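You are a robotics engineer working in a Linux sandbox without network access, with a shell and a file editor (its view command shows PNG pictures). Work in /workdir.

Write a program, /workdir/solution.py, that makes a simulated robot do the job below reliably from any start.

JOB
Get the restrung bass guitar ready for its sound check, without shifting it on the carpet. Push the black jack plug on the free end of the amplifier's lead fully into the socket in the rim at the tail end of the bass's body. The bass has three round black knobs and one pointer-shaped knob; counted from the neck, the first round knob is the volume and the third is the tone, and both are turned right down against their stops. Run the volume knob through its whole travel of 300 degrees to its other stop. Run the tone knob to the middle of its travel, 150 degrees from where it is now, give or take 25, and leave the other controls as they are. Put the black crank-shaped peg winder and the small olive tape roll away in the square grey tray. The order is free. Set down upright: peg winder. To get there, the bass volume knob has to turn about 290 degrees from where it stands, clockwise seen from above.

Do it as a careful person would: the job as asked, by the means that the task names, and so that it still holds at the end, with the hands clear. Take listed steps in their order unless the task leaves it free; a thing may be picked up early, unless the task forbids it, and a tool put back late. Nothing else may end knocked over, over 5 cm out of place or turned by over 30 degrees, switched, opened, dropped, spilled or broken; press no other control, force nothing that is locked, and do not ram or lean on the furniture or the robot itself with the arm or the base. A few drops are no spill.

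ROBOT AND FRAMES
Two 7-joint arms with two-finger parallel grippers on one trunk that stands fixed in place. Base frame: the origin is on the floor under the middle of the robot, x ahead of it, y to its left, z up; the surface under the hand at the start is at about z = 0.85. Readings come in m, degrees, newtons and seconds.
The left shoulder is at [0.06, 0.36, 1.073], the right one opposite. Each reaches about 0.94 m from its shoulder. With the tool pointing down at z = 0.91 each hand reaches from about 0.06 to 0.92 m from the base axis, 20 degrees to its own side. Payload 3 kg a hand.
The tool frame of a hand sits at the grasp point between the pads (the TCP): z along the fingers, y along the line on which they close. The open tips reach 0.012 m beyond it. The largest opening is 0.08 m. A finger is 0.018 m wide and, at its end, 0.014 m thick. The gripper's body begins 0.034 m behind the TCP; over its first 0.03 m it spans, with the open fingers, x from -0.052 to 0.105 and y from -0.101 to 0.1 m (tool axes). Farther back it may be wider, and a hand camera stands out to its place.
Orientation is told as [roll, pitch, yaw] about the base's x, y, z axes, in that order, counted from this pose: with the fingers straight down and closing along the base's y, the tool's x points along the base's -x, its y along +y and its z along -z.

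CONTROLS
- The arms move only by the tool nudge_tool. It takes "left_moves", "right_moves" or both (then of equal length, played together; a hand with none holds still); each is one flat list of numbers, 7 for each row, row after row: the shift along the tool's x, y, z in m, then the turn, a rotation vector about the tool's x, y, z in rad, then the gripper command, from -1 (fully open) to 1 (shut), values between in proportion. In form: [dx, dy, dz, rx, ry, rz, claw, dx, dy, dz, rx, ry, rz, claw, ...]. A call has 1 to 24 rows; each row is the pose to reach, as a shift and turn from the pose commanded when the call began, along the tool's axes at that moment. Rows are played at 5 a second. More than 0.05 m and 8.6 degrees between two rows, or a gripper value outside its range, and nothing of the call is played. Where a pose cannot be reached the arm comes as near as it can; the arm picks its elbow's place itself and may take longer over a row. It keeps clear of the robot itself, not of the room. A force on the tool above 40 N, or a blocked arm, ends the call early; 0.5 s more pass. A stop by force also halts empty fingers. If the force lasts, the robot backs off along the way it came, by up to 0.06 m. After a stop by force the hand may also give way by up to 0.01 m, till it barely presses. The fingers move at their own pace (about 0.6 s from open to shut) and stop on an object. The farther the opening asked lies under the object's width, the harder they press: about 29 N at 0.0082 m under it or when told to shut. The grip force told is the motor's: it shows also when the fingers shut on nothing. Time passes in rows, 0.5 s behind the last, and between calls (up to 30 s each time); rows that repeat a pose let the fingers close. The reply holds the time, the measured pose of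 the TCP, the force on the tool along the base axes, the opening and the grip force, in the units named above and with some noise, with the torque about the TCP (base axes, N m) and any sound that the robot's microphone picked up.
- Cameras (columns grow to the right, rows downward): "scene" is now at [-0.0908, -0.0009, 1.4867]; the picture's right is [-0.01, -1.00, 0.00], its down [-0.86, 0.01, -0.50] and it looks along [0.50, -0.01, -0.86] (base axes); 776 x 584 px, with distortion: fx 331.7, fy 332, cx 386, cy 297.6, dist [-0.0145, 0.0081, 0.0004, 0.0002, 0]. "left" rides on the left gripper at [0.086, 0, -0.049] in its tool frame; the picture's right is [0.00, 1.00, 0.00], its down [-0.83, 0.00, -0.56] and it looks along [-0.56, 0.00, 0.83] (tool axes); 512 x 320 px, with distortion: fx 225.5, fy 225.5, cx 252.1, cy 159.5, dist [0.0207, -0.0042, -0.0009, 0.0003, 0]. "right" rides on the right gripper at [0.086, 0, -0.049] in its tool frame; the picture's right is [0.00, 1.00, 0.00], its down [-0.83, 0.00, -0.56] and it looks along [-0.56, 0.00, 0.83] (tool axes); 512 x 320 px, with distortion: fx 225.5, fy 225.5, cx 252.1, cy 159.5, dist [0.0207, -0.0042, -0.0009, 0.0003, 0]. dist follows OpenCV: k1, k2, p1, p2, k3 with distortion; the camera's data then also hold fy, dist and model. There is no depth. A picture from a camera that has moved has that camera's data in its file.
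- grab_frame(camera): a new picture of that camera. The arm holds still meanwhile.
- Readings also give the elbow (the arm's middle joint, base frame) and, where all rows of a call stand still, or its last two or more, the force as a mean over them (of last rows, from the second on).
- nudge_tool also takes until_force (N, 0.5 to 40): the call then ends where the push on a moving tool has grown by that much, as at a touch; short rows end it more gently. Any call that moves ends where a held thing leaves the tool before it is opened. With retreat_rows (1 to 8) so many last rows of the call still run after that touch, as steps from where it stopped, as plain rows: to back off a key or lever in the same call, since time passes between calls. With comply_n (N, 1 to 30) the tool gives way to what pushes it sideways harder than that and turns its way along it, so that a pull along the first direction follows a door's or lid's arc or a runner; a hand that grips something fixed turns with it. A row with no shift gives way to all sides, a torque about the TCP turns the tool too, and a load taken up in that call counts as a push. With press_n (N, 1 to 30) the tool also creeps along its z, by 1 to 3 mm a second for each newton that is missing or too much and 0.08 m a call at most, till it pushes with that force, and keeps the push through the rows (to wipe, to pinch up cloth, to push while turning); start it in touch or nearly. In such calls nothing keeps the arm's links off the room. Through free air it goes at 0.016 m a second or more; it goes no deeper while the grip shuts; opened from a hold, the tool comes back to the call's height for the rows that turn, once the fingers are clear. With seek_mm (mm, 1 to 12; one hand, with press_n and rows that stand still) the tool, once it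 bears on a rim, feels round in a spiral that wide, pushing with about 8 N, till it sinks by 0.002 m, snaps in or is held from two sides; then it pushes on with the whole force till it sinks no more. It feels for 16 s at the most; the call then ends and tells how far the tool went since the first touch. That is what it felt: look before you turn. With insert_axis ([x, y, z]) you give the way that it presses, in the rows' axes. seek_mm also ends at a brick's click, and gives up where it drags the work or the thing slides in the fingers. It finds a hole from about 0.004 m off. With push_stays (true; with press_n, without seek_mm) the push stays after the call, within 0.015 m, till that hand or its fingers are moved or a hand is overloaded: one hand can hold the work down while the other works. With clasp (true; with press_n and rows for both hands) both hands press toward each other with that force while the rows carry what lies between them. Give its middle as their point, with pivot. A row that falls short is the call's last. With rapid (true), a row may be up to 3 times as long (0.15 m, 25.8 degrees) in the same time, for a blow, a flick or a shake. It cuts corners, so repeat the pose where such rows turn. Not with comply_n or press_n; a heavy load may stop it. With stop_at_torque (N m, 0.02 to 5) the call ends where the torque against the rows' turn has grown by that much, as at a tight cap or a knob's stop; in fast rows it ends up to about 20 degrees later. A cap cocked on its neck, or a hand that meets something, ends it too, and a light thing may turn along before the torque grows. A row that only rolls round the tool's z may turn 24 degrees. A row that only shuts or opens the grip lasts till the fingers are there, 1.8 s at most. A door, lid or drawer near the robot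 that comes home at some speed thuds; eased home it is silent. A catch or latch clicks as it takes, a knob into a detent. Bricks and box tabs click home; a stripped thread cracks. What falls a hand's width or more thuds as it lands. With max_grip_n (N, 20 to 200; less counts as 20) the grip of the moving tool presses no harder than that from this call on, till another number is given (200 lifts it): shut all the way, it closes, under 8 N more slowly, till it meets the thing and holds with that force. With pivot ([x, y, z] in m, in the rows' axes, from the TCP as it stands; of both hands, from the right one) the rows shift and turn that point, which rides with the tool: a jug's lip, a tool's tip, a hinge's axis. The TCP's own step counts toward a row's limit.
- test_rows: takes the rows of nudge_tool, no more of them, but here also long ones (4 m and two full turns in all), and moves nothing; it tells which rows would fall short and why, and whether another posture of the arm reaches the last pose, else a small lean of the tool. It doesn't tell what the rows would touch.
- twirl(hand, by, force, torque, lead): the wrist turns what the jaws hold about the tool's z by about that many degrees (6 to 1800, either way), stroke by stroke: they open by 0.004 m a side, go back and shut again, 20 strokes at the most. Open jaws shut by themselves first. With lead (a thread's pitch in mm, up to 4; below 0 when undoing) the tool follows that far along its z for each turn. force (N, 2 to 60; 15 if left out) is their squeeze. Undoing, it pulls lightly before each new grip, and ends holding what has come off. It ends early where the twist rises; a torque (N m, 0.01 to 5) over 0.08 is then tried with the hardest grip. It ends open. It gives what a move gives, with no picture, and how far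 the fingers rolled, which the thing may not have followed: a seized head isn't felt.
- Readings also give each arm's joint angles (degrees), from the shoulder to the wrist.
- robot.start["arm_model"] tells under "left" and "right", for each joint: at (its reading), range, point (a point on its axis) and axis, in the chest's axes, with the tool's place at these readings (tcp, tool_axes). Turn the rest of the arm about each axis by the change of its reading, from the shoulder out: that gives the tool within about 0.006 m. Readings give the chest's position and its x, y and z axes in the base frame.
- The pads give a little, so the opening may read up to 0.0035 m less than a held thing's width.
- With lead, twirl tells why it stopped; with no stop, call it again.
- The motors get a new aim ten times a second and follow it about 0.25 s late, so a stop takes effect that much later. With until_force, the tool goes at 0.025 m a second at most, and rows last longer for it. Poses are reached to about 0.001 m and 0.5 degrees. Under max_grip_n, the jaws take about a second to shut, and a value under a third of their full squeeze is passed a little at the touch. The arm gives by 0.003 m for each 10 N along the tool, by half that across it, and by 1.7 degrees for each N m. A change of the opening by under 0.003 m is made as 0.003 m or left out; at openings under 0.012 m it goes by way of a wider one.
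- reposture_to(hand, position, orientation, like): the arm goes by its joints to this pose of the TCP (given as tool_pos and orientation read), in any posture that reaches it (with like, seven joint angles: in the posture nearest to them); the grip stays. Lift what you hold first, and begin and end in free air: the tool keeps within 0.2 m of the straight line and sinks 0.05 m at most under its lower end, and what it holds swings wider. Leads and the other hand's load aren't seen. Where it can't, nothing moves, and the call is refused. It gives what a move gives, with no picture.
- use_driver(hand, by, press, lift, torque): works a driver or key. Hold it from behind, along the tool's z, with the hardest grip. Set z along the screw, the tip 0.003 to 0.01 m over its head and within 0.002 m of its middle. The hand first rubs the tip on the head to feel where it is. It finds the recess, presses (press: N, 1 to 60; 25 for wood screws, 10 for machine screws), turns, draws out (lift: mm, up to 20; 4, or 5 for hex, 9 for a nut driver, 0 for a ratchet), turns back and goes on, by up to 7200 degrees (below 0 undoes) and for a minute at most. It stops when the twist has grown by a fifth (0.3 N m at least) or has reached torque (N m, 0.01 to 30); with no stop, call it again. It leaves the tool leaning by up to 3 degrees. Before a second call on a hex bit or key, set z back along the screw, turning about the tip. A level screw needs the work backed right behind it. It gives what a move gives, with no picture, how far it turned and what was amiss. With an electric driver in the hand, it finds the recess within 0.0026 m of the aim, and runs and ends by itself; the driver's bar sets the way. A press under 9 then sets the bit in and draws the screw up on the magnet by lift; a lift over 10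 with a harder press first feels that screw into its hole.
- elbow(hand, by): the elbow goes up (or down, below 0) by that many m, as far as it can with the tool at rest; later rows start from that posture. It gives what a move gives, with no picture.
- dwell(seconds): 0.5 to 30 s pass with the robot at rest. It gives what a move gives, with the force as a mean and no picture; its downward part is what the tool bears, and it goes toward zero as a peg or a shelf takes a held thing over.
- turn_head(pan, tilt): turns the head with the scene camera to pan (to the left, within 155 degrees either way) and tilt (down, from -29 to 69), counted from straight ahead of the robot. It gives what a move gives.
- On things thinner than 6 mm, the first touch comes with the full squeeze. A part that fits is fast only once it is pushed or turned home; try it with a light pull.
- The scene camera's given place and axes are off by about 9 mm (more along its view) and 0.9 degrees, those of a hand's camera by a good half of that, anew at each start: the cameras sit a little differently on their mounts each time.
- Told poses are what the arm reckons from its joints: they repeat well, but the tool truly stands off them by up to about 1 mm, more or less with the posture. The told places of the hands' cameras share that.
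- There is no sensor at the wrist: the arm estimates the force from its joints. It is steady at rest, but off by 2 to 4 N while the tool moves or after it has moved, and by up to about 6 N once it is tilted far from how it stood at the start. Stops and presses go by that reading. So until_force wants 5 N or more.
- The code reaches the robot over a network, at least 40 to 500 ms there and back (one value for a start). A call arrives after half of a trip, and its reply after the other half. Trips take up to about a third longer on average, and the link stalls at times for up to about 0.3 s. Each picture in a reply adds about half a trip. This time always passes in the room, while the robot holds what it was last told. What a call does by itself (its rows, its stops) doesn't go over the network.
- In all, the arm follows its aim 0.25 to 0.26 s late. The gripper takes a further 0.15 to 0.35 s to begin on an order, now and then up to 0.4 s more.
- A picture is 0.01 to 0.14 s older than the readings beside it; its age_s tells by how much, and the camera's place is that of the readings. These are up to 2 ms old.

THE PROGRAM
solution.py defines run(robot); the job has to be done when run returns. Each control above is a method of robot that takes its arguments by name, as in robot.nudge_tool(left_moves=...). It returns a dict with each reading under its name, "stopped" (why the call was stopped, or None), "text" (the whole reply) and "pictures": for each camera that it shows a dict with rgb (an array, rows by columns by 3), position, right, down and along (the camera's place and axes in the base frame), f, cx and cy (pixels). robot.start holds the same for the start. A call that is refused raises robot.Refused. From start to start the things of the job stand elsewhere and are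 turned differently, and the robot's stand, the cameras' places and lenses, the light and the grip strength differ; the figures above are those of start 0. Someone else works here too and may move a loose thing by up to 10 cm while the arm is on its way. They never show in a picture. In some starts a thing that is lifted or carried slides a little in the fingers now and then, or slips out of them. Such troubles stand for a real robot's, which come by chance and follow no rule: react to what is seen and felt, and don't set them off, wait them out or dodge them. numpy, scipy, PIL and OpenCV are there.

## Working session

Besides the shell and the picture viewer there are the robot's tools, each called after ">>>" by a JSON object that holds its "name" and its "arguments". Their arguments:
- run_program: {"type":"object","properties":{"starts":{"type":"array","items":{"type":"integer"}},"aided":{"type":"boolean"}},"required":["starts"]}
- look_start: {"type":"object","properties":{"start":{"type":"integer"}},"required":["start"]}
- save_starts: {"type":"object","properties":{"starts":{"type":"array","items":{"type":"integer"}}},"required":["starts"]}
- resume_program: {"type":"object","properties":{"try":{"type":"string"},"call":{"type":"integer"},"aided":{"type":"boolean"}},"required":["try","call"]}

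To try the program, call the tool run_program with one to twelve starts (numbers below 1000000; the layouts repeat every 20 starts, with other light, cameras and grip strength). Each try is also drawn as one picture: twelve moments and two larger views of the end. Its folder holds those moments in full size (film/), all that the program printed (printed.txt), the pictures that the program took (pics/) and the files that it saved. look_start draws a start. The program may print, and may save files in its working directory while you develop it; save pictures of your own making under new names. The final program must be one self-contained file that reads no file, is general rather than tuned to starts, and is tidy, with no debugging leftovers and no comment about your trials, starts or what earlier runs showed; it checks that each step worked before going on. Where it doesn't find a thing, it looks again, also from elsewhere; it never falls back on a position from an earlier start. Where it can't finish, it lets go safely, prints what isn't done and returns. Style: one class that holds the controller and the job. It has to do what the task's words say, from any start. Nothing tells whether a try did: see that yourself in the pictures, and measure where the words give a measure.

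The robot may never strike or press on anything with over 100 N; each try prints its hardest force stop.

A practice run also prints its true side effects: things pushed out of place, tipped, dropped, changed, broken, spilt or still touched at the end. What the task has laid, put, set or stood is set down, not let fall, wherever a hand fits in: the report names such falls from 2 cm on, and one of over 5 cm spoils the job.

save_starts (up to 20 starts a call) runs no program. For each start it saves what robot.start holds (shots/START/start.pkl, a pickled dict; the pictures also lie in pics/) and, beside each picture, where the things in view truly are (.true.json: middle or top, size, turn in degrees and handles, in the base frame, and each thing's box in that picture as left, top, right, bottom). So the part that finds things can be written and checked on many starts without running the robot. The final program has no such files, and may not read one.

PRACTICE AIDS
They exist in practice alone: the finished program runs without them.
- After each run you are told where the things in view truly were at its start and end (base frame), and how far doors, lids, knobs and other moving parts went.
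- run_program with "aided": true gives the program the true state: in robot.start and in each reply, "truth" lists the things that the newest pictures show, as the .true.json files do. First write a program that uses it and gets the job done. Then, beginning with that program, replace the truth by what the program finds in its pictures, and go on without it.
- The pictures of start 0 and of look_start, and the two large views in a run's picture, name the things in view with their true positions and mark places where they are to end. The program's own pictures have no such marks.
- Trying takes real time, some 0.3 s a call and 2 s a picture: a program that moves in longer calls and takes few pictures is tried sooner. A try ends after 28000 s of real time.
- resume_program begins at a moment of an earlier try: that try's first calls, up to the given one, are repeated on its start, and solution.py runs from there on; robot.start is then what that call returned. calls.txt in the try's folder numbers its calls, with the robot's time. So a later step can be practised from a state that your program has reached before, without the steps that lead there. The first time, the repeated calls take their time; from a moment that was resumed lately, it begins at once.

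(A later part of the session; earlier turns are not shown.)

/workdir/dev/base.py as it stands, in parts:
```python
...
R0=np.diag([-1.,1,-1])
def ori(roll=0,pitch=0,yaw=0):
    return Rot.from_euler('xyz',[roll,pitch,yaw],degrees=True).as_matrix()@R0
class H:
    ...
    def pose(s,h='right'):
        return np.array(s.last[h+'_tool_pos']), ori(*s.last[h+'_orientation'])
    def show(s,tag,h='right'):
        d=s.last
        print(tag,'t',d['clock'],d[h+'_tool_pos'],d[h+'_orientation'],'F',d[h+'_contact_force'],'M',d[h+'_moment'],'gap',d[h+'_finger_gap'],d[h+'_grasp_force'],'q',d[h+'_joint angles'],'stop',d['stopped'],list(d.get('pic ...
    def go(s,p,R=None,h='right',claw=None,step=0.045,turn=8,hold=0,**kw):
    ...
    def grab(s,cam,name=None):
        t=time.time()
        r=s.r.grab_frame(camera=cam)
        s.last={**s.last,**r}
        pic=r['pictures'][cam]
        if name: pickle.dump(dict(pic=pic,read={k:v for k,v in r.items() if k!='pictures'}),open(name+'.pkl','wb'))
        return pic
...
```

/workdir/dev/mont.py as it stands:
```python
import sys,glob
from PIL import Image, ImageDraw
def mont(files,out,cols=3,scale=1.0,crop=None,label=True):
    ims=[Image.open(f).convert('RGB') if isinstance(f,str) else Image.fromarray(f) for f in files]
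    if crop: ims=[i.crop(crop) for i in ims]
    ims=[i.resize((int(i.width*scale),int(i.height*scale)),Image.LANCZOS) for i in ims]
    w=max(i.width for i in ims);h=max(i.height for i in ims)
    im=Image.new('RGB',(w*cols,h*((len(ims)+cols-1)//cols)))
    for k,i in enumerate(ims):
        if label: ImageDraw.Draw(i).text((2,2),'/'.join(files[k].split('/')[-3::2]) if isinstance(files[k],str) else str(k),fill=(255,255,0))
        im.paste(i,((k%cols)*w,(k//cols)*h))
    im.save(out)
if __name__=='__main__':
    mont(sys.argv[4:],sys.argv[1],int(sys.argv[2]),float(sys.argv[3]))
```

>>> {"name": "run_program", "arguments": {"starts": [0], "aided": true}}

```text
start 0: the program ran to its end; ended at 26 s after 17 calls; force stops 0; side effects: none; picture: runs/003_start0/film.png
truly, at the start (base frame, m): black jack plug middle [0.583, -0.4, 0.856], turned -90.0 degrees; bass guitar middle [0.566, 0.244, 0.911], turned 38.0 degrees; bass volume knob middle [0.675, -0.101, 0.904], turned to 0.0 degrees (shut 0.0, open 300.0); bass tone knob middle [0.684, -0.187, 0.898], turned to 0.0 degrees (shut 0.0, open 300.0); peg winder middle [0.498, -0.457, 0.887], turned -111.0 degrees; grey tray top [0.38, -0.478, 0.854], turned -26.0 degrees; olive masking tape roll middle [0.561, -0.729, 0.859], turned 15.0 degrees; grey tray middle [0.38, -0.478, 0.862], turned -26.0 degrees
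truly, at the end (base frame, m): black jack plug middle [0.583, -0.4, 0.856], turned -90.0 degrees; bass guitar middle [0.566, 0.244, 0.911], turned 38.0 degrees; bass volume knob middle [0.675, -0.101, 0.904], turned to 0.0 degrees (shut 0.0, open 300.0); bass tone knob middle [0.684, -0.187, 0.898], turned to 0.0 degrees (shut 0.0, open 300.0); peg winder middle [0.498, -0.457, 0.887], turned -111.0 degrees; grey tray top [0.38, -0.478, 0.854], turned -26.0 degrees; filter pointer knob middle [0.668, -0.225, 0.894], turned to 135.0 degrees (shut 0.0, open 150.0); bass boost knob middle [0.684, -0.144, 0.901], turned to 20.0 degrees (shut 0.0, open 300.0); instrument lead middle [0.654, -0.419, 0.886]; contact cleaner can middle [0.929, -0.114, 0.907], turned -70.0 degrees; copper desoldering braid middle [0.843, -0.029, 0.853]; desoldering wick spool middle [0.924, -0.046, 0.867], turned 40.0 degrees; purple guitar pick middle [0.943, 0.008, 1.007], turned -90.0 degrees; orange guitar pick middle [0.628, -0.565, 0.851], turned -121.0 degrees; solder spool middle [0.836, 0.058, 0.874], turned -10.0 degrees; green guitar pick middle [0.93, 0.034, 1.006], turned -70.0 degrees
truly, parts that move: bass volume knob turns from 0 (shut) to 300 (open) degrees: 0 at the start, 0 to 0 on the way, 0 at the end; bass tone knob turns from 0 (shut) to 300 (open) degrees: 0 at the start, 0 to 0 on the way, 0 at the end; filter pointer knob turns from 0 (shut) to 150 (open) degrees: 135 at the start, 135 to 135 on the way, 135 at the end; bass boost knob turns from 0 (shut) to 300 (open) degrees: 20 at the start, 20 to 20 on the way, 20 at the end; amplifier volume knob turns from 0 (shut) to 300 (open) degrees: 0 at the start, 0 to 0 on the way, 0 at the end
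a t 3.9 [0.6593, -0.3007, 1.0509] [-0.2, 0.1, 90.1] F [0.2, 0.0, 0.1] M [-0.12, 0.21, 0.05] gap 0.0799 0.2 q [14.4, 10.3, -9.3, 108.6, 1.8, 61.1, -85.7] stop None []
a t 6.8 [0.7009, -0.2592, 0.9989] [0.1, -0.1, 134.9] F [0.5, -1.2, -0.1] M [0.09, 0.07, 0.0] gap 0.0799 0.1 q [11.3, 21.2, -2.6, 100.5, 1.1, 58.4, -126.6] stop None []
b t 8.9 [0.7146, -0.2699, 0.9306] [0.0, -0.1, 134.9] F [1.9, -0.5, 0.4] M [0.09, 0.12, 0.01] gap 0.0799 0.0 q [9.8, 28.0, -2.3, 100.6, 1.4, 51.4, -127.9] stop None []
c t 11.1 [0.7299, -0.2856, 0.8996] [0.2, -14.9, 135.0] F [2.6, -0.4, 0.1] M [0.04, 0.34, 0.02] gap 0.0799 0.1 q [2.2, 38.4, 1.8, 86.7, 10.9, 65.4, -136.8] stop None []
d t 13.0 [0.7201, -0.2845, 0.9045] [-0.1, -15.3, 119.9] F [0.9, -0.3, -1.6] M [0.15, -0.01, 0.1] gap 0.0799 0.1 q [4.0, 34.5, -0.9, 93.1, 16.4, 60.3, -125.8] stop None []
e t 15.3 [0.6997, -0.2853, 0.9053] [0.0, -15.1, 100.1] F [1.9, 0.9, 0.1] M [0.15, 0.22, 0.18] gap 0.0799 0.1 q [5.9, 28.8, -2.7, 103.5, 21.0, 51.4, -110.2] stop None []
f t 19.4 [0.64, -0.1988, 0.9792] [0.5, 0.2, 135.2] F [0.9, 1.1, -0.1] M [-0.03, -0.01, -0.07] gap 0.0799 0.0 q [16.3, 14.9, -0.7, 112.9, -0.3, 52.4, -119.4] stop None []
g t 25.6 [0.7395, -0.2598, 0.9707] [-0.2, 0.3, 0.0] F [0.7, -0.5, 1.0] M [0.04, -0.01, -0.03] gap 0.0799 0.1 q [22.1, 30.9, -16.6, 91.1, 9.6, 59.7, 2.8] stop None []
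```

```bash
cd /workdir; P=runs/003_start0/pics; python3 dev/mont.py /tmp/a.png 2 1.6 $(ls $P/*_right.png | tail -n +2 | grep -v xx | sed -n '1p;2p;3p;4p;5p;7p')
```

```text
(no output)
```

View /tmp/a.png

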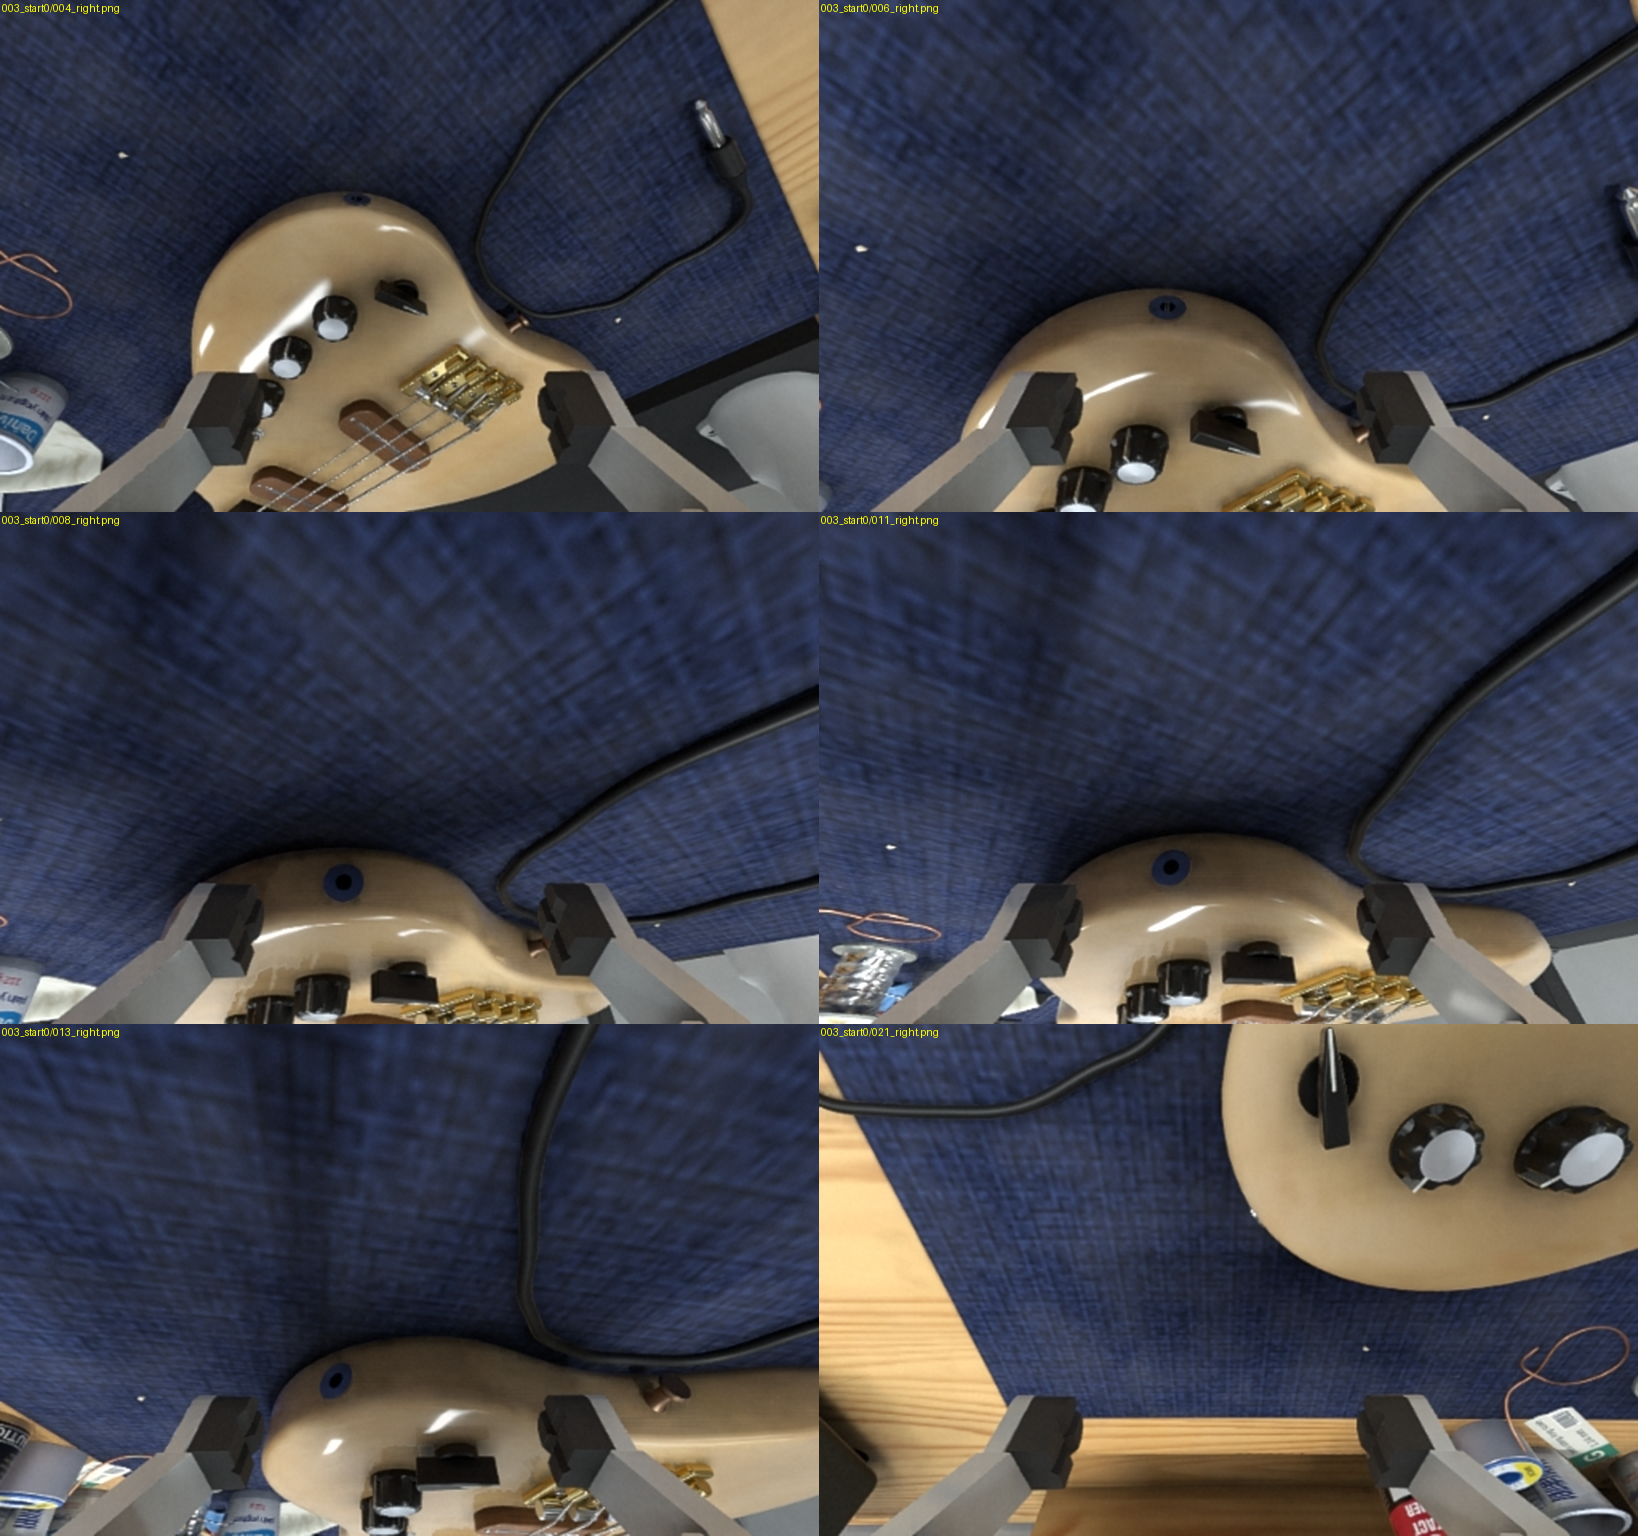

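```bash
cd /workdir; cat > dev/geo.py <<'EOF'
import numpy as np, cv2, json, glob, pickle
from PIL import Image
from scipy.spatial.transform import Rotation as Rot
from scipy.optimize import least_squares
def load(png):
    d=json.load(open(png[:-4]+'.json')); d['rgb']=np.array(Image.open(png).convert('RGB')); return d
class Cam:
    def __init__(s,pic,fix=np.zeros(6)):
        s.rgb=pic['rgb']; A=np.array([pic['right'],pic['down'],pic['along']],float).T
        u,_,vt=np.linalg.svd(A); s.R0=u@vt; s.p0=np.array(pic['position'],float)
        s.K=np.array([[pic['f'],0,pic['cx']],[0,pic.get('fy',pic['f']),pic['cy']],[0,0,1.]]); s.D=np.array(pic.get('dist',[0]*5),float)
        s.set(fix)
    def set(s,fix):
        s.p=s.p0+s.R0@fix[:3]; s.R=s.R0@Rot.from_rotvec(fix[3:]).as_matrix(); return s
    def norm(s,uv):
        n=cv2.undistortPoints(np.asarray(uv,float).reshape(-1,1,2),s.K,s.D).reshape(-1,2); return np.c_[n,np.ones(len(n))]
    def rays(s,uv):
        r=s.norm(uv)@s.R.T; return r/np.linalg.norm(r,axis=1,keepdims=True)
    def onz(s,uv,z):
        r=s.rays(uv); return s.p+r*((z-s.p[2])/r[:,2])[:,None]
    def proj(s,P):
        P=np.asarray(P,float); c=(P-s.p)@s.R; z=np.maximum(c[...,2],1e-4); x=c[...,0]/z;y=c[...,1]/z; r2=np.minimum(x*x+y*y,4)
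        k1,k2,p1,p2,k3=s.D; f=1+k1*r2+k2*r2*r2+k3*r2**3
        return np.stack([s.K[0,0]*(x*f+2*p1*x*y+p2*(r2+2*x*x))+s.K[0,2], s.K[1,1]*(y*f+p1*(r2+2*y*y)+2*p2*x*y)+s.K[1,2]],-1)
    def plan(s,x0,x1,y0,y1,z,res):
        xs=np.arange(x0,x1,res); ys=np.arange(y0,y1,res)
        X,Y=np.meshgrid(xs,ys,indexing='ij'); P=np.stack([X,Y,np.full_like(X,z)],-1); uv=s.proj(P).astype(np.float32)
        return cv2.remap(s.rgb,uv[...,0],uv[...,1],cv2.INTER_CUBIC), uv
def tri(cams,uvs):
    A=np.zeros((3,3));b=np.zeros(3)
    for c,uv in zip(cams,uvs):
        r=c.rays([uv])[0]; M=np.eye(3)-np.outer(r,r); A+=M;b+=M@c.p
    P=np.linalg.solve(A,b); return P,[np.round(c.proj(P)-uv,2).tolist() for c,uv in zip(cams,uvs)]
EOF
cat > dev/cal0.py <<'EOF'
import sys; sys.path.insert(0,'dev')
from geo import *
fs=sorted(glob.glob('runs/002_start0/pics/*_right.png'))[1:]+sorted(glob.glob('runs/003_start0/pics/*_right.png'))[1:]
cams=[Cam(load(f)) for f in fs]
sift=cv2.SIFT_create(contrastThreshold=0.01)
res=0.0007
F=[]
for c in cams:
    im,uv=c.plan(0.3,0.9,-0.85,0.0,0.85,res)
    ok=((uv[...,0]>3)&(uv[...,0]<508)&(uv[...,1]>3)&(uv[...,1]<228)).astype(np.uint8)
    g=cv2.cvtColor(im,cv2.COLOR_RGB2GRAY).astype(np.float32); g=np.log(g+10); g=np.clip((g-cv2.GaussianBlur(g,(0,0),12))*300+128,0,255).astype(np.uint8)
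    k,d=sift.detectAndCompute(g,cv2.erode(ok,np.ones((15,15),np.uint8)))
    pt=np.array([q.pt for q in k]); P=np.c_[0.3+pt[:,1]*res,-0.85+pt[:,0]*res,np.full(len(pt),0.85)]
    F.append((P,d,c.proj(P)))
M=[]
for i in range(len(cams)):
  for j in range(i):
    m=cv2.BFMatcher().knnMatch(F[i][1],F[j][1],k=2)
    m=[(a.queryIdx,a.trainIdx) for a,b in m if a.distance<0.75*b.distance and np.linalg.norm(F[i][0][a.queryIdx]-F[j][0][a.trainIdx])<0.02]
    if len(m)>10:
        m=np.array(m); M.append((i,j,F[i][2][m[:,0]],F[j][2][m[:,1]]))
print(len(M),sum(len(m[2]) for m in M))
def f(x):
    for c in cams: c.set(x[:6])
    return np.concatenate([(cams[i].onz(a,x[6])-cams[j].onz(b,x[6]))[:,:2].ravel()*1000 for i,j,a,b in M])
r=least_squares(f,np.r_[np.zeros(6),0.85],loss='cauchy',f_scale=0.5,x_scale=0.01)
print(r.x[:3]*1000,np.degrees(r.x[3:6]),r.x[6],np.median(np.abs(r.fun)))
f(r.x)
for i,j,a,b in M[:60]:
    d=(cams[i].onz(a,r.x[6])-cams[j].onz(b,r.x[6]))[:,:2]*1000
    print(i,j,len(a),np.median(d,0).round(2),np.median(np.abs(d-np.median(d,0)),0).round(2))
np.save('dev/fix0.npy',r.x[:6])
EOF
python3 dev/cal0.py
```

```text
114 35421
[-0.64067522 -0.54880403 -4.02433496] [-0.21138586  0.70894504 -0.03082269] 0.8492970108208797 0.2071580464153011
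1 0 762 [-0.28  0.22] [0.2  0.14]
2 0 603 [-0.07  0.12] [0.15 0.13]
2 1 920 [ 0.31 -0.11] [0.17 0.12]
3 0 323 [-0.32  0.27] [0.16 0.16]
3 1 625 [-0.06  0.06] [0.15 0.13]
3 2 483 [-0.29  0.19] [0.16 0.11]
4 0 367 [-0.07  0.27] [0.16 0.15]
4 1 468 [0.19 0.07] [0.16 0.14]
4 2 398 [-0.04  0.19] [0.17 0.13]
4 3 302 [0.2  0.02] [0.15 0.14]
5 0 167 [-0.46  0.33] [0.15 0.15]
5 1 226 [-0.1   0.11] [0.13 0.12]
5 2 221 [-0.39  0.21] [0.13 0.1 ]
5 3 159 [-0.16  0.04] [0.15 0.14]
5 4 359 [-0.32  0.02] [0.14 0.15]
6 0 499 [-0.19  0.15] [0.15 0.14]
6 1 365 [ 0.25 -0.04] [0.15 0.11]
6 2 444 [-0.15  0.04] [0.16 0.12]
6 3 176 [ 0.15 -0.14] [0.14 0.13]
6 4 221 [-0.05 -0.08] [0.16 0.15]
6 5 181 [ 0.3  -0.12] [0.14 0.14]
7 0 297 [-0.26  0.23] [0.17 0.14]
7 1 128 [ 0.27 -0.01] [0.16 0.12]
7 2 184 [-0.25  0.13] [0.17 0.11]
7 6 310 [-0.06  0.11] [0.17 0.13]
8 6 15 [-0.14  0.17] [0.08 0.72]
9 0 605 [ 0.15 -0.07] [0.22 0.17]
9 1 433 [ 0.19 -0.25] [0.15 0.12]
9 2 210 [ 0.02 -0.07] [0.13 0.12]
9 3 231 [ 0.29 -0.19] [0.15 0.13]
9 4 246 [ 0.04 -0.25] [0.14 0.14]
9 5 24 [ 0.45 -0.22] [0.14 0.18]
10 0 130 [0.14 0.07] [0.2  0.17]
10 1 177 [ 0.22 -0.16] [0.16 0.11]
10 2 34 [-0.04  0.15] [0.07 0.1 ]
10 3 93 [ 0.32 -0.01] [0.16 0.15]
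10 4 32 [-0.02 -0.05] [0.15 0.08]
10 9 332 [0.04 0.12] [0.17 0.13]
11 0 771 [-0.22  0.2 ] [0.25 0.21]
11 1 815 [ 0.06 -0.03] [0.15 0.13]
11 2 735 [-0.32  0.02] [0.24 0.15]
11 3 531 [ 0.11 -0.05] [0.2  0.15]
11 4 459 [-0.14 -0.1 ] [0.18 0.16]
11 5 195 [ 0.09 -0.18] [0.17 0.15]
11 6 344 [-0.24 -0.05] [0.22 0.13]
11 7 145 [-0.49 -0.21] [0.2  0.15]
11 9 490 [-0.07  0.21] [0.17 0.15]
11 10 185 [-0.06  0.17] [0.17 0.15]
12 0 504 [0.11 0.16] [0.2  0.16]
12 1 654 [ 0.27 -0.1 ] [0.15 0.11]
12 2 295 [-0.05 -0.03] [0.18 0.12]
12 3 404 [ 0.32 -0.13] [0.21 0.15]
12 4 259 [ 0.04 -0.18] [0.21 0.15]
12 5 78 [ 0.14 -0.3 ] [0.18 0.13]
12 6 41 [-0.22 -0.19] [0.17 0.13]
12 9 526 [0.08 0.14] [0.15 0.13]
12 10 239 [0.12 0.04] [0.15 0.16]
12 11 1027 [ 0.19 -0.14] [0.16 0.12]
13 0 237 [0.1  0.15] [0.15 0.15]
13 1 244 [ 0.25 -0.12] [0.12 0.12]
```

```bash
cd /workdir; cat > dev/zoom.py <<'EOF'
import sys, numpy as np
from PIL import Image, ImageDraw
def zoom(items,out,cols=3,half=30,k=8,gamma=1.0):
    T=[]
    for f,u,v in items:
        im=Image.open(f).convert('RGB') if isinstance(f,str) else Image.fromarray(f)
        u=int(u);v=int(v)
        c=im.crop((u-half,v-half,u+half,v+half)).resize((2*half*k,2*half*k),Image.BICUBIC)
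        c=Image.fromarray((255*(np.array(c)/255.)**gamma).astype(np.uint8))
        d=ImageDraw.Draw(c)
        for t in range((u-half)//10*10+10,u+half,10):
            x=(t-(u-half)+.5)*k; d.line([x,0,x,8],fill=(255,0,0)); d.text((x-8,9),str(t),fill=(255,255,0))
        for t in range((v-half)//10*10+10,v+half,10):
            y=(t-(v-half)+.5)*k; d.line([0,y,8,y],fill=(255,0,0)); d.text((9,y-5),str(t),fill=(255,255,0))
        T.append(c)
    w=T[0].width
    im=Image.new('RGB',(w*cols,w*((len(T)+cols-1)//cols)))
    for i,c in enumerate(T): im.paste(c,((i%cols)*w,(i//cols)*w))
    im.save(out)
EOF
python3 -c "
import sys; sys.path.insert(0,'dev')
from zoom import *
P='runs/003_start0/pics/'
zoom([(P+'004_right.png',222,125),(P+'006_right.png',217,192),(P+'008_right.png',214,231),(P+'011_right.png',219,222),(P+'013_right.png',210,222),(P+'021_right.png',272,118)],'/tmp/a.png',half=22,k=10,gamma=0.6)
"
```

```text
(no output)
```

View /tmp/a.png

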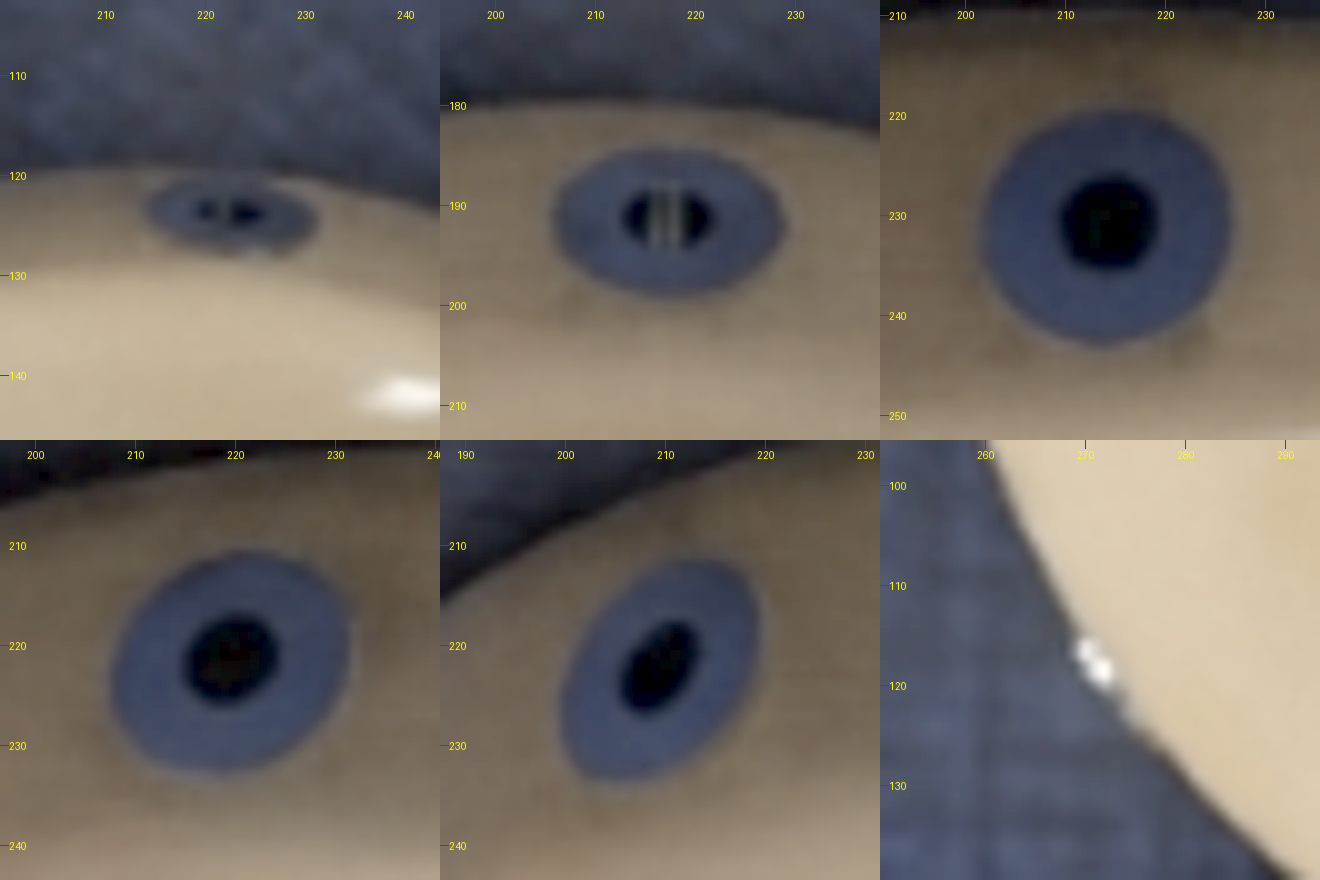

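```bash
cd /workdir; cat > dev/meas.py <<'EOF'
import sys; sys.path.insert(0,'dev')
from geo import *
from scipy.ndimage import map_coordinates
fix=np.load('dev/fix0.npy')
P='runs/003_start0/pics/'
V=[(P+'004_right.png',222.5,124),(P+'006_right.png',217.3,191.5),(P+'008_right.png',214.2,230.6),(P+'011_right.png',219.5,221.6),(P+'013_right.png',209.5,222.2)]
cams=[Cam(load(v[0]),fix) for v in V]
C,e=tri(cams,[np.array(v[1:]) for v in V]); print(C,e)
E=[]
for c,v in zip(cams,V):
    im=c.rgb.astype(float); b=(im[...,2]-im[...,0])/(im.sum(2)+20)
    pts=[]
    for a in np.linspace(0,2*np.pi,48,endpoint=False):
        r=np.arange(2,18,0.1); x=v[1]+r*np.cos(a); y=v[2]+r*np.sin(a)
        R=map_coordinates(im[...,0],[y,x],order=1);B=map_coordinates(im[...,2],[y,x],order=1)
        s=B-R
        k=np.argmax(s[:110]); lo=s[k:k+90].min(); th=(s[k]+lo)/2
        j=k+np.argmax(s[k:]<th); pts.append((x[j],y[j]))
    E.append(np.array(pts))
def f(x,idx):
    n=np.array([np.cos(x[3])*np.cos(x[4]),np.sin(x[3])*np.cos(x[4]),np.sin(x[4])]); out=[]
    for k,i in enumerate(idx):
        c=cams[i]; r=c.rays(E[i]+ (x[6+2*k:8+2*k] if len(x)>6 else 0)); Q=c.p+r*(((x[:3]-c.p)@n)/(r@n))[:,None]
        out.append((np.linalg.norm(Q-x[:3],axis=1)-x[5])*1000)
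    if len(x)>6: out.append(x[6:]*0.3)
    return np.concatenate(out)
for idx in ([1,2,3,4],[2,3],[2,4],[1,2],[1,4]):
  for free in (0,1):
    r=least_squares(f,np.r_[C,np.radians(140),0,0.008,np.zeros(2*len(idx)*free)],args=(idx,),loss='soft_l1',f_scale=0.2,x_scale='jac')
    print(idx,r.x[:3].round(4),np.degrees(r.x[3:5]).round(2),r.x[5].round(5),np.abs(r.fun).mean().round(3),r.x[6:].round(2))
# knob caps
fs=['runs/002_start0/pics/002_right.png','runs/002_start0/pics/028_right.png','runs/002_start0/pics/030_right.png',P+'004_right.png',P+'006_right.png',P+'016_right.png',P+'021_right.png']
import os
fs=[f for f in fs if os.path.exists(f)]; print(fs, sorted(os.listdir(P)))
cams=[Cam(load(f),fix) for f in fs]
for g in ([0.675,-0.102,0.913],[0.684,-0.145,0.910],[0.684,-0.188,0.906]):
    cs=[];uv=[]
    for c in cams:
        q=c.proj(g)
        if not(20<q[0]<490 and 15<q[1]<305): continue
        im=c.rgb.astype(int); m=((im[...,2]>im[...,0]-6)&(im.min(2)>110)).astype(np.uint8)
        m=cv2.morphologyEx(m,cv2.MORPH_OPEN,np.ones((5,5),np.uint8))
        n,l,st,ce=cv2.connectedComponentsWithStats(m); k=np.argmin(np.linalg.norm(ce-q,axis=1))
        if np.linalg.norm(ce[k]-q)<8:
            cs.append(c); uv.append(ce[k]); ys,xs=np.nonzero(l==k); Q=c.onz(np.c_[xs,ys],g[2]); print('  dia',np.sqrt(np.linalg.eigvalsh(np.cov(Q[:,:2].T)))*4)
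    print(tri(cs,uv))
EOF
python3 dev/meas.py
python3 -c "
import sys; sys.path.insert(0,'dev')
from zoom import *
P='runs/003_start0/pics/';Q='runs/002_start0/pics/'
zoom([(P+'008_right.png',225,280),(P+'021_right.png',385,85),(Q+'030_right.png',250,192),(Q+'018_right.png',245,185),(Q+'020_right.png',268,255),(Q+'024_right.png',250,195)],'/tmp/a.png',half=45,k=6,gamma=0.5)
zoom([(Q+'005_right.png',225,50),(Q+'005_right.png',295,50),(Q+'014_right.png',250,215),(Q+'014_right.png',140,260),(Q+'014_right.png',360,260),(Q+'014_right.png',110,45)],'/tmp/b.png',half=45,k=6,gamma=0.5)
"
```

```text
[ 0.71931985 -0.2416216   0.86777439] [[-0.01, -0.04], [-0.02, 0.19], [-0.15, 0.38], [0.22, -0.39], [-0.13, -0.11]]
[1, 2, 3, 4] [ 0.7193 -0.2419  0.868 ] [127.56   2.28] 0.00779 0.145 []
[1, 2, 3, 4] [ 0.7195 -0.2421  0.8681] [127.52   2.41] 0.00778 0.07 [-0.   -0.   -0.26  0.33  0.19 -0.26 -0.38 -0.12]
[2, 3] [ 0.7197 -0.2425  0.8683] [128.63   3.35] 0.00784 0.142 []
[2, 3] [ 0.7205 -0.2439  0.869 ] [128.32   3.71] 0.00774 0.062 [ 0.18  0.39 -0.21 -0.36]
[2, 4] [ 0.7192 -0.2418  0.8679] [127.94   2.4 ] 0.00783 0.114 []
[2, 4] [ 0.7194 -0.242   0.868 ] [127.74   2.37] 0.0078 0.061 [-0.1   0.19 -0.14 -0.29]
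[1, 2] [ 0.7192 -0.2418  0.8677] [126.69   2.55] 0.00784 0.066 []
[1, 2] [ 0.7195 -0.2422  0.868 ] [126.81   2.42] 0.0078 0.053 [ 0.13 -0.22 -0.11  0.14]
[1, 4] [ 0.7193 -0.242   0.868 ] [127.14   1.7 ] 0.0077 0.108 []
[1, 4] [ 0.7193 -0.2418  0.868 ] [127.1    1.84] 0.00772 0.06 [-0.05  0.18 -0.13 -0.13]
['runs/002_start0/pics/002_right.png', 'runs/002_start0/pics/028_right.png', 'runs/002_start0/pics/030_right.png', 'runs/003_start0/pics/004_right.png', 'runs/003_start0/pics/006_right.png', 'runs/003_start0/pics/021_right.png'] ['000_left.json', '000_left.png', '000_right.json', '000_right.png', '000_scene.json', '000_scene.png', '004_right.json', '004_right.png', '006_right.json', '006_right.png', '008_right.json', '008_right.png', '011_right.json', '011_right.png', '013_right.json', '013_right.png', '017_right.json', '017_right.png', '021_right.json', '021_right.png']
  dia [0.0120243  0.01907827]
  dia [0.01546572 0.01638281]
  dia [0.0151856  0.01676261]
  dia [0.00574245 0.01041045]
(array([ 0.6722621 , -0.10317392,  0.91194493]), [[0.68, 0.58], [-1.76, -1.2], [-2.73, -0.95], [-2.21, 0.97]])
  dia [0.01429809 0.01643882]
  dia [0.01526912 0.01611139]
  dia [0.01460573 0.01610584]
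  dia [0.01571738 0.01775685]
  dia [0.01581454 0.01694966]
(array([ 0.68432163, -0.14307117,  0.9067188 ]), [[-0.19, 0.29], [0.46, -0.09], [-0.35, -0.26], [0.34, -0.08], [-0.77, 0.28]])
  dia [0.01344852 0.01676919]
  dia [0.01556589 0.01634582]
  dia [0.01392499 0.01555828]
  dia [0.01616965 0.01712898]
  dia [0.01572049 0.01881232]
  dia [0.01573567 0.01648886]
(array([ 0.6839973 , -0.18618819,  0.90357965]), [[0.11, 0.07], [0.34, 0.04], [0.46, 0.57], [0.3, -0.08], [0.35, -0.15], [-0.82, 0.43]])
```

View /tmp/a.png

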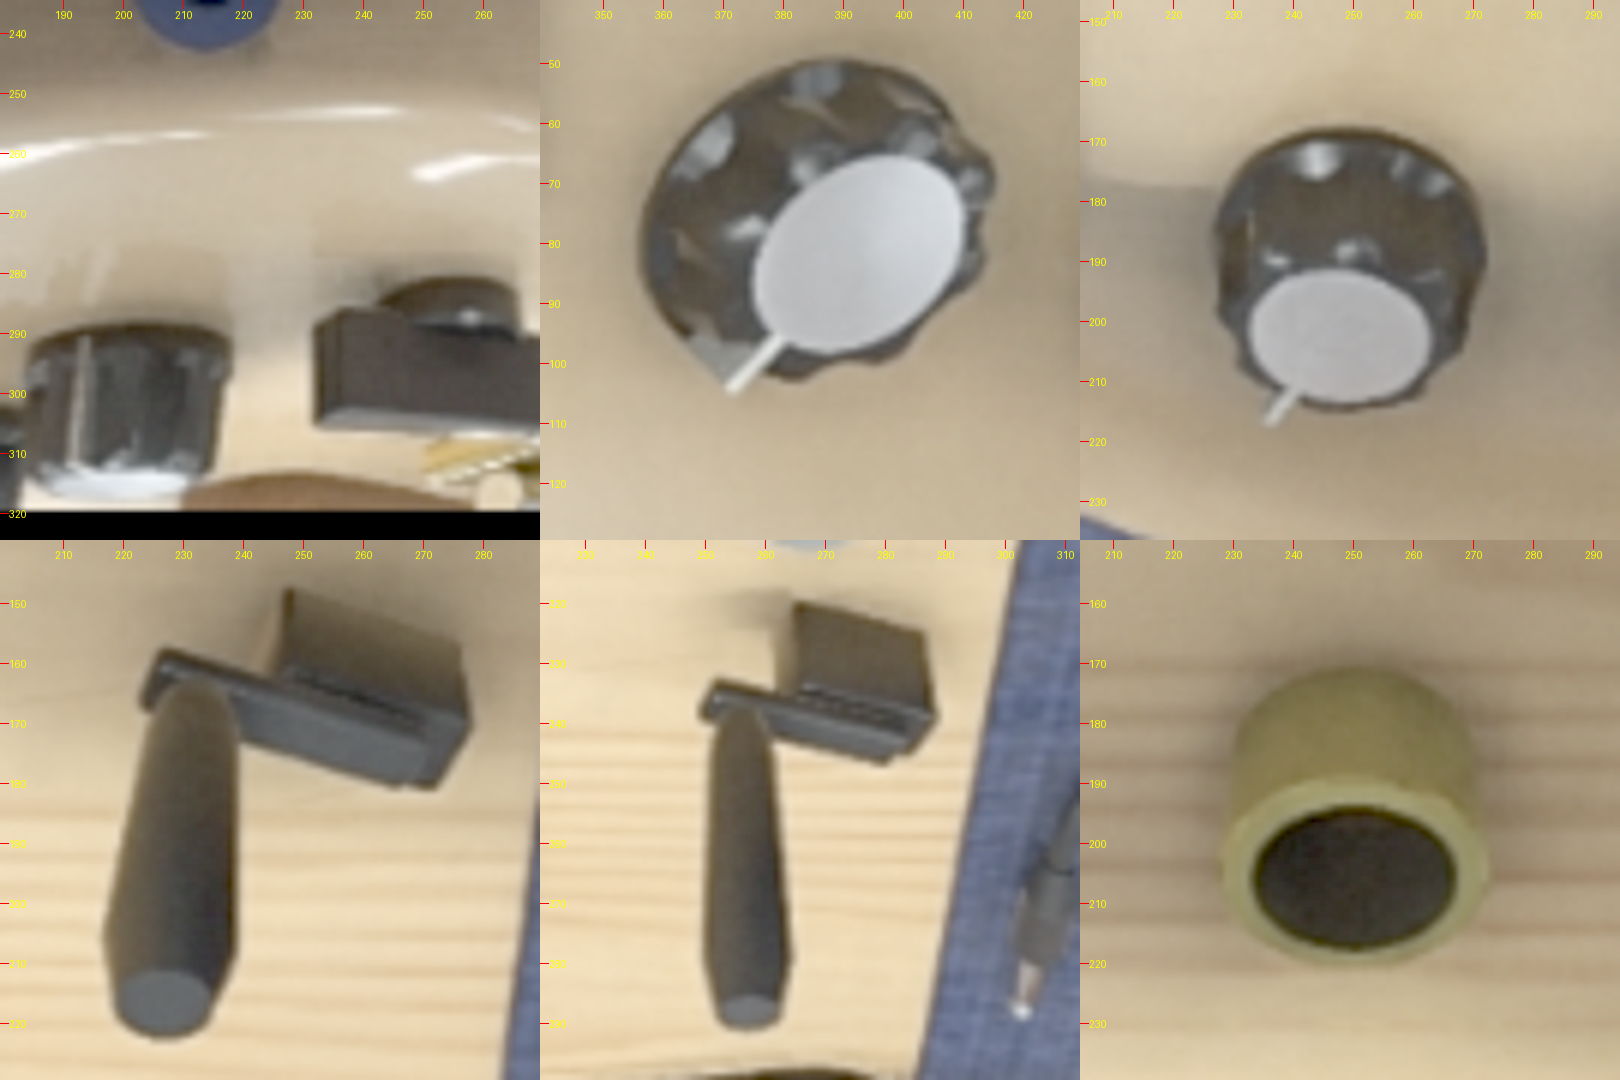

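View /tmp/b.png

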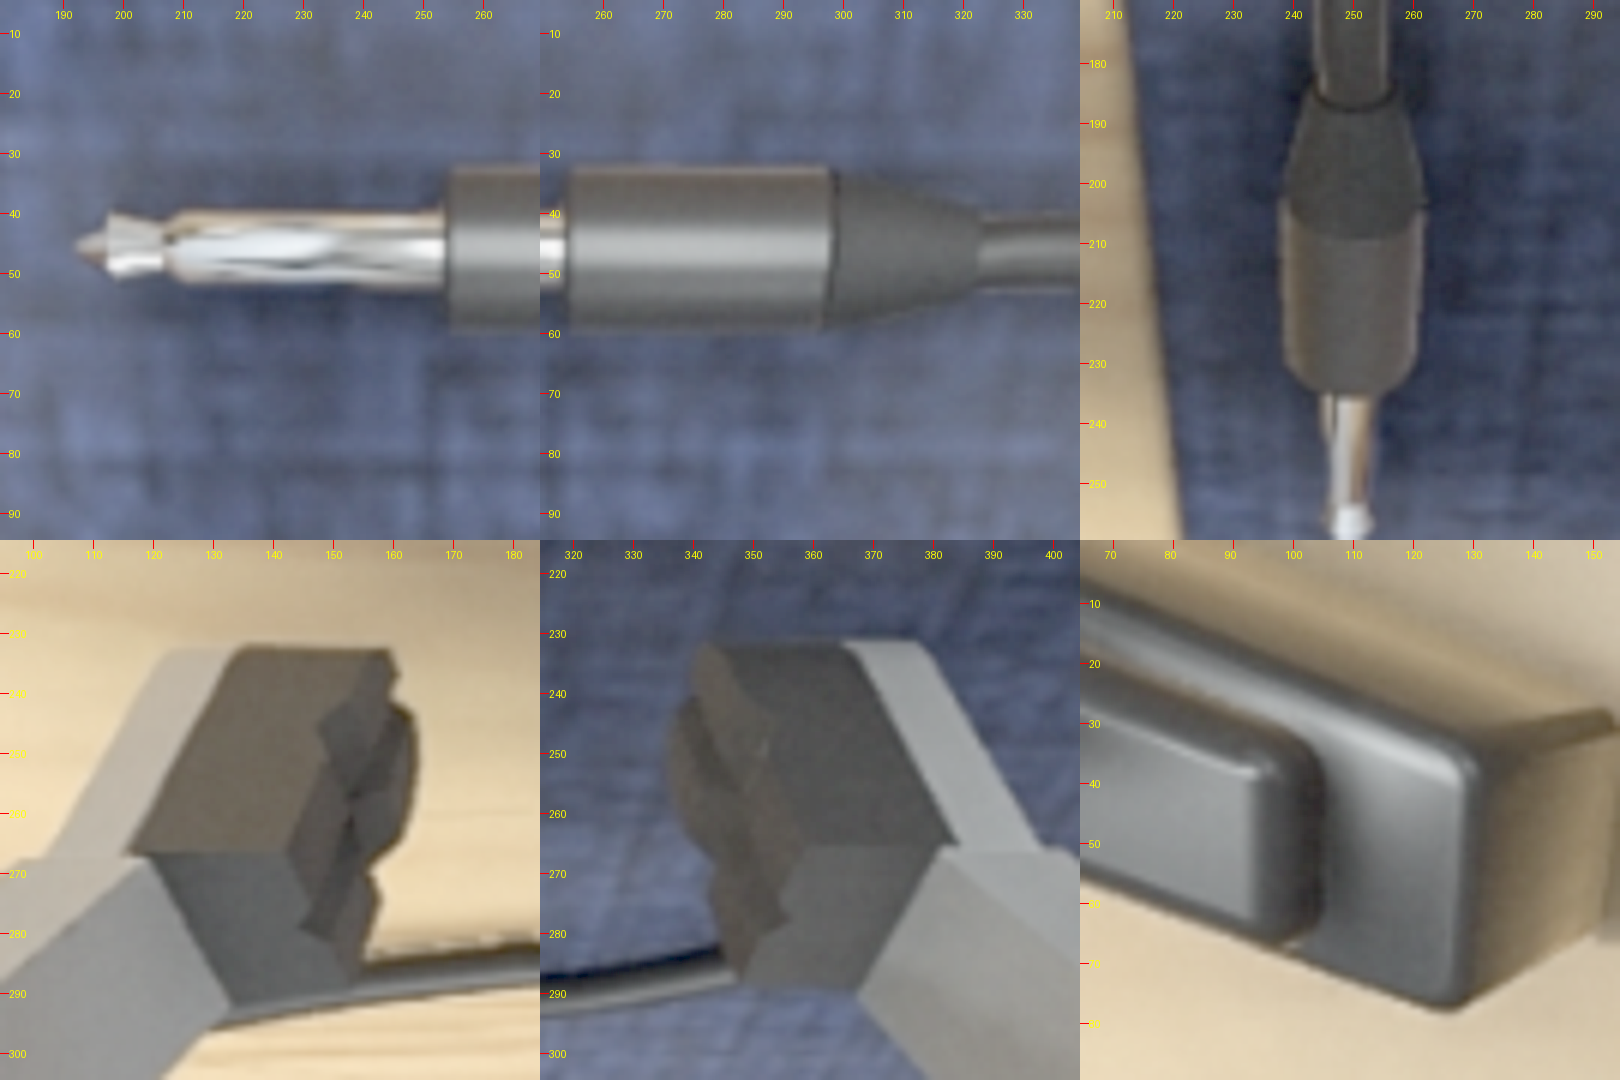

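```bash
cd /workdir; python3 -c "
import sys; sys.path.insert(0,'dev')
from geo import *
fix=np.load('dev/fix0.npy'); Q='runs/002_start0/pics/'
c=Cam(load(Q+'005_right.png'),fix)
print(c.onz([[192.3,45.5],[254,45.8],[298,45.8],[322.5,45.8],[276,32],[276,59.7],[230,39.5],[230,52]],0.85625).round(4))
a=Cam(load(Q+'018_right.png'),fix);b=Cam(load(Q+'020_right.png'),fix)
for n,u,v in [('top',(227,216.5),(257,288.3)),('foot1',(247.5,147),(264.5,219.5)),('foot2',(276,156.5),(286,225)),('headtop',(278,169),(288.5,239)),('headtop2',(272,181),(284,245)),('arm',(226.5,157.5),(251.5,232.5)),('arm2',(222.7,166),(249,239))]:
    print(n,tri([a,b],[np.array(u),np.array(v)]))
"
cat dev/base.py > solution.py; cat >> solution.py <<'EOF'
def run(robot):
    h=H(robot)
    h.go([0.45,0.3,1.28],ori(0,0,0),h='left')
    up=np.array([0,-0.08,1.]); up/=np.linalg.norm(up)
    T=Rot.from_rotvec(np.cross([0,0,1],up)).as_matrix()
    def Rk(yaw): return T@ori(0,0,yaw)
    def claw(g): return 1-2*g/0.08
    cap=np.array([0.684,-0.1865,0.9045])
    h.go(cap+up*0.10,Rk(100),claw=claw(0.034)); h.show('over')
    h.go(cap+up*0.03,Rk(100)); h.go(cap+up*0.03,Rk(100)); h.show('over'); h.grab('right','a')
    h.go(cap+up*0.001,Rk(100),until_force=8); h.show('down'); h.grab('right','b')
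    h.go(h.pose()[0],claw=1,max_grip_n=20); h.show('grip'); h.grab('right','c')
    print(h.last["right joints allow a turn about the tool's z of"])
    for k in range(5):
        rows=[]
        for i in (1,2,3): rows+=[0,0,0,0,0,np.radians(10*i),1]
        h.last=robot.nudge_tool(right_moves=rows); h.show('turn%d'%k)
    h.grab('right','d')
    h.go(h.pose()[0],claw=claw(0.03)); h.show('open')
    h.go(cap+up*0.04); h.grab('right','e')
    cap=np.array([0.675,-0.1015,0.9115])
    h.go(cap+up*0.04,Rk(190),claw=claw(0.030)); h.show('over');h.go(cap+up*0.03,Rk(190)); h.show('over'); h.grab('right','f'); h.grab('scene')
    h.go(cap+up*0.001,Rk(190),until_force=8); h.show('down')
    h.go(h.pose()[0],claw=1,max_grip_n=20); h.show('grip')
    print(h.last["right joints allow a turn about the tool's z of"])
    for k in range(6):
        rows=[]
        for i in (1,2,3): rows+=[0,0,0,0,0,np.radians(10*i),1]
        h.last=robot.nudge_tool(right_moves=rows); h.show('turn%d'%k)
    h.grab('scene')
    h.go(h.pose()[0],claw=claw(0.03)); h.show('open')
    h.go(cap+up*0.03); h.grab('right','g')
    h.go(cap+up*0.03,Rk(130));h.go(cap+up*0.03,Rk(130))
    h.go(cap+up*0.001,Rk(130),until_force=8); h.show('down')
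    h.go(h.pose()[0],claw=1,max_grip_n=20); h.show('grip')
    for k in range(3):
        rows=[]
        for i in (1,2,3): rows+=[0,0,0,0,0,np.radians(10*i),1]
        h.last=robot.nudge_tool(right_moves=rows); h.show('turn%d'%k)
    rows=[]
    for i in range(1,25): rows+=[0,0,0,0,0,np.radians(2*i),1]
    h.last=robot.nudge_tool(right_moves=rows,stop_at_torque=0.12); h.show('stop'); print(h.last['text'])
    h.go(h.pose()[0],claw=claw(0.03)); h.show('open')
    h.go(cap+up*0.04); h.grab('right','h')
EOF
```

```text
[[ 0.6297 -0.399   0.8562]
 [ 0.5992 -0.3991  0.8562]
 [ 0.5774 -0.3992  0.8562]
 [ 0.5652 -0.3993  0.8562]
 [ 0.5887 -0.4051  0.8562]
 [ 0.5878 -0.3928  0.8562]
 [ 0.6109 -0.4018  0.8562]
 [ 0.6112 -0.3963  0.8562]]
top (array([ 0.49241795, -0.46933038,  0.92276619]), [[-0.34, 0.16], [0.22, -0.12]])
foot1 (array([ 0.48970747, -0.45862398,  0.8500588 ]), [[-0.76, 0.18], [0.57, -0.13]])
foot2 (array([ 0.49884462, -0.43391225,  0.85022426]), [[-0.47, 0.07], [0.35, -0.04]])
headtop (array([ 0.49758119, -0.43415145,  0.86983244]), [[-0.3, 0.04], [0.23, -0.02]])
headtop2 (array([ 0.51209989, -0.43750881,  0.86698411]), [[-0.02, 0.0], [0.02, -0.0]])
arm (array([ 0.48709852, -0.47382302,  0.8696998 ]), [[-0.18, 0.06], [0.13, -0.05]])
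arm2 (array([ 0.49177668, -0.47646028,  0.87417305]), [[-0.09, 0.03], [0.06, -0.02]])
```

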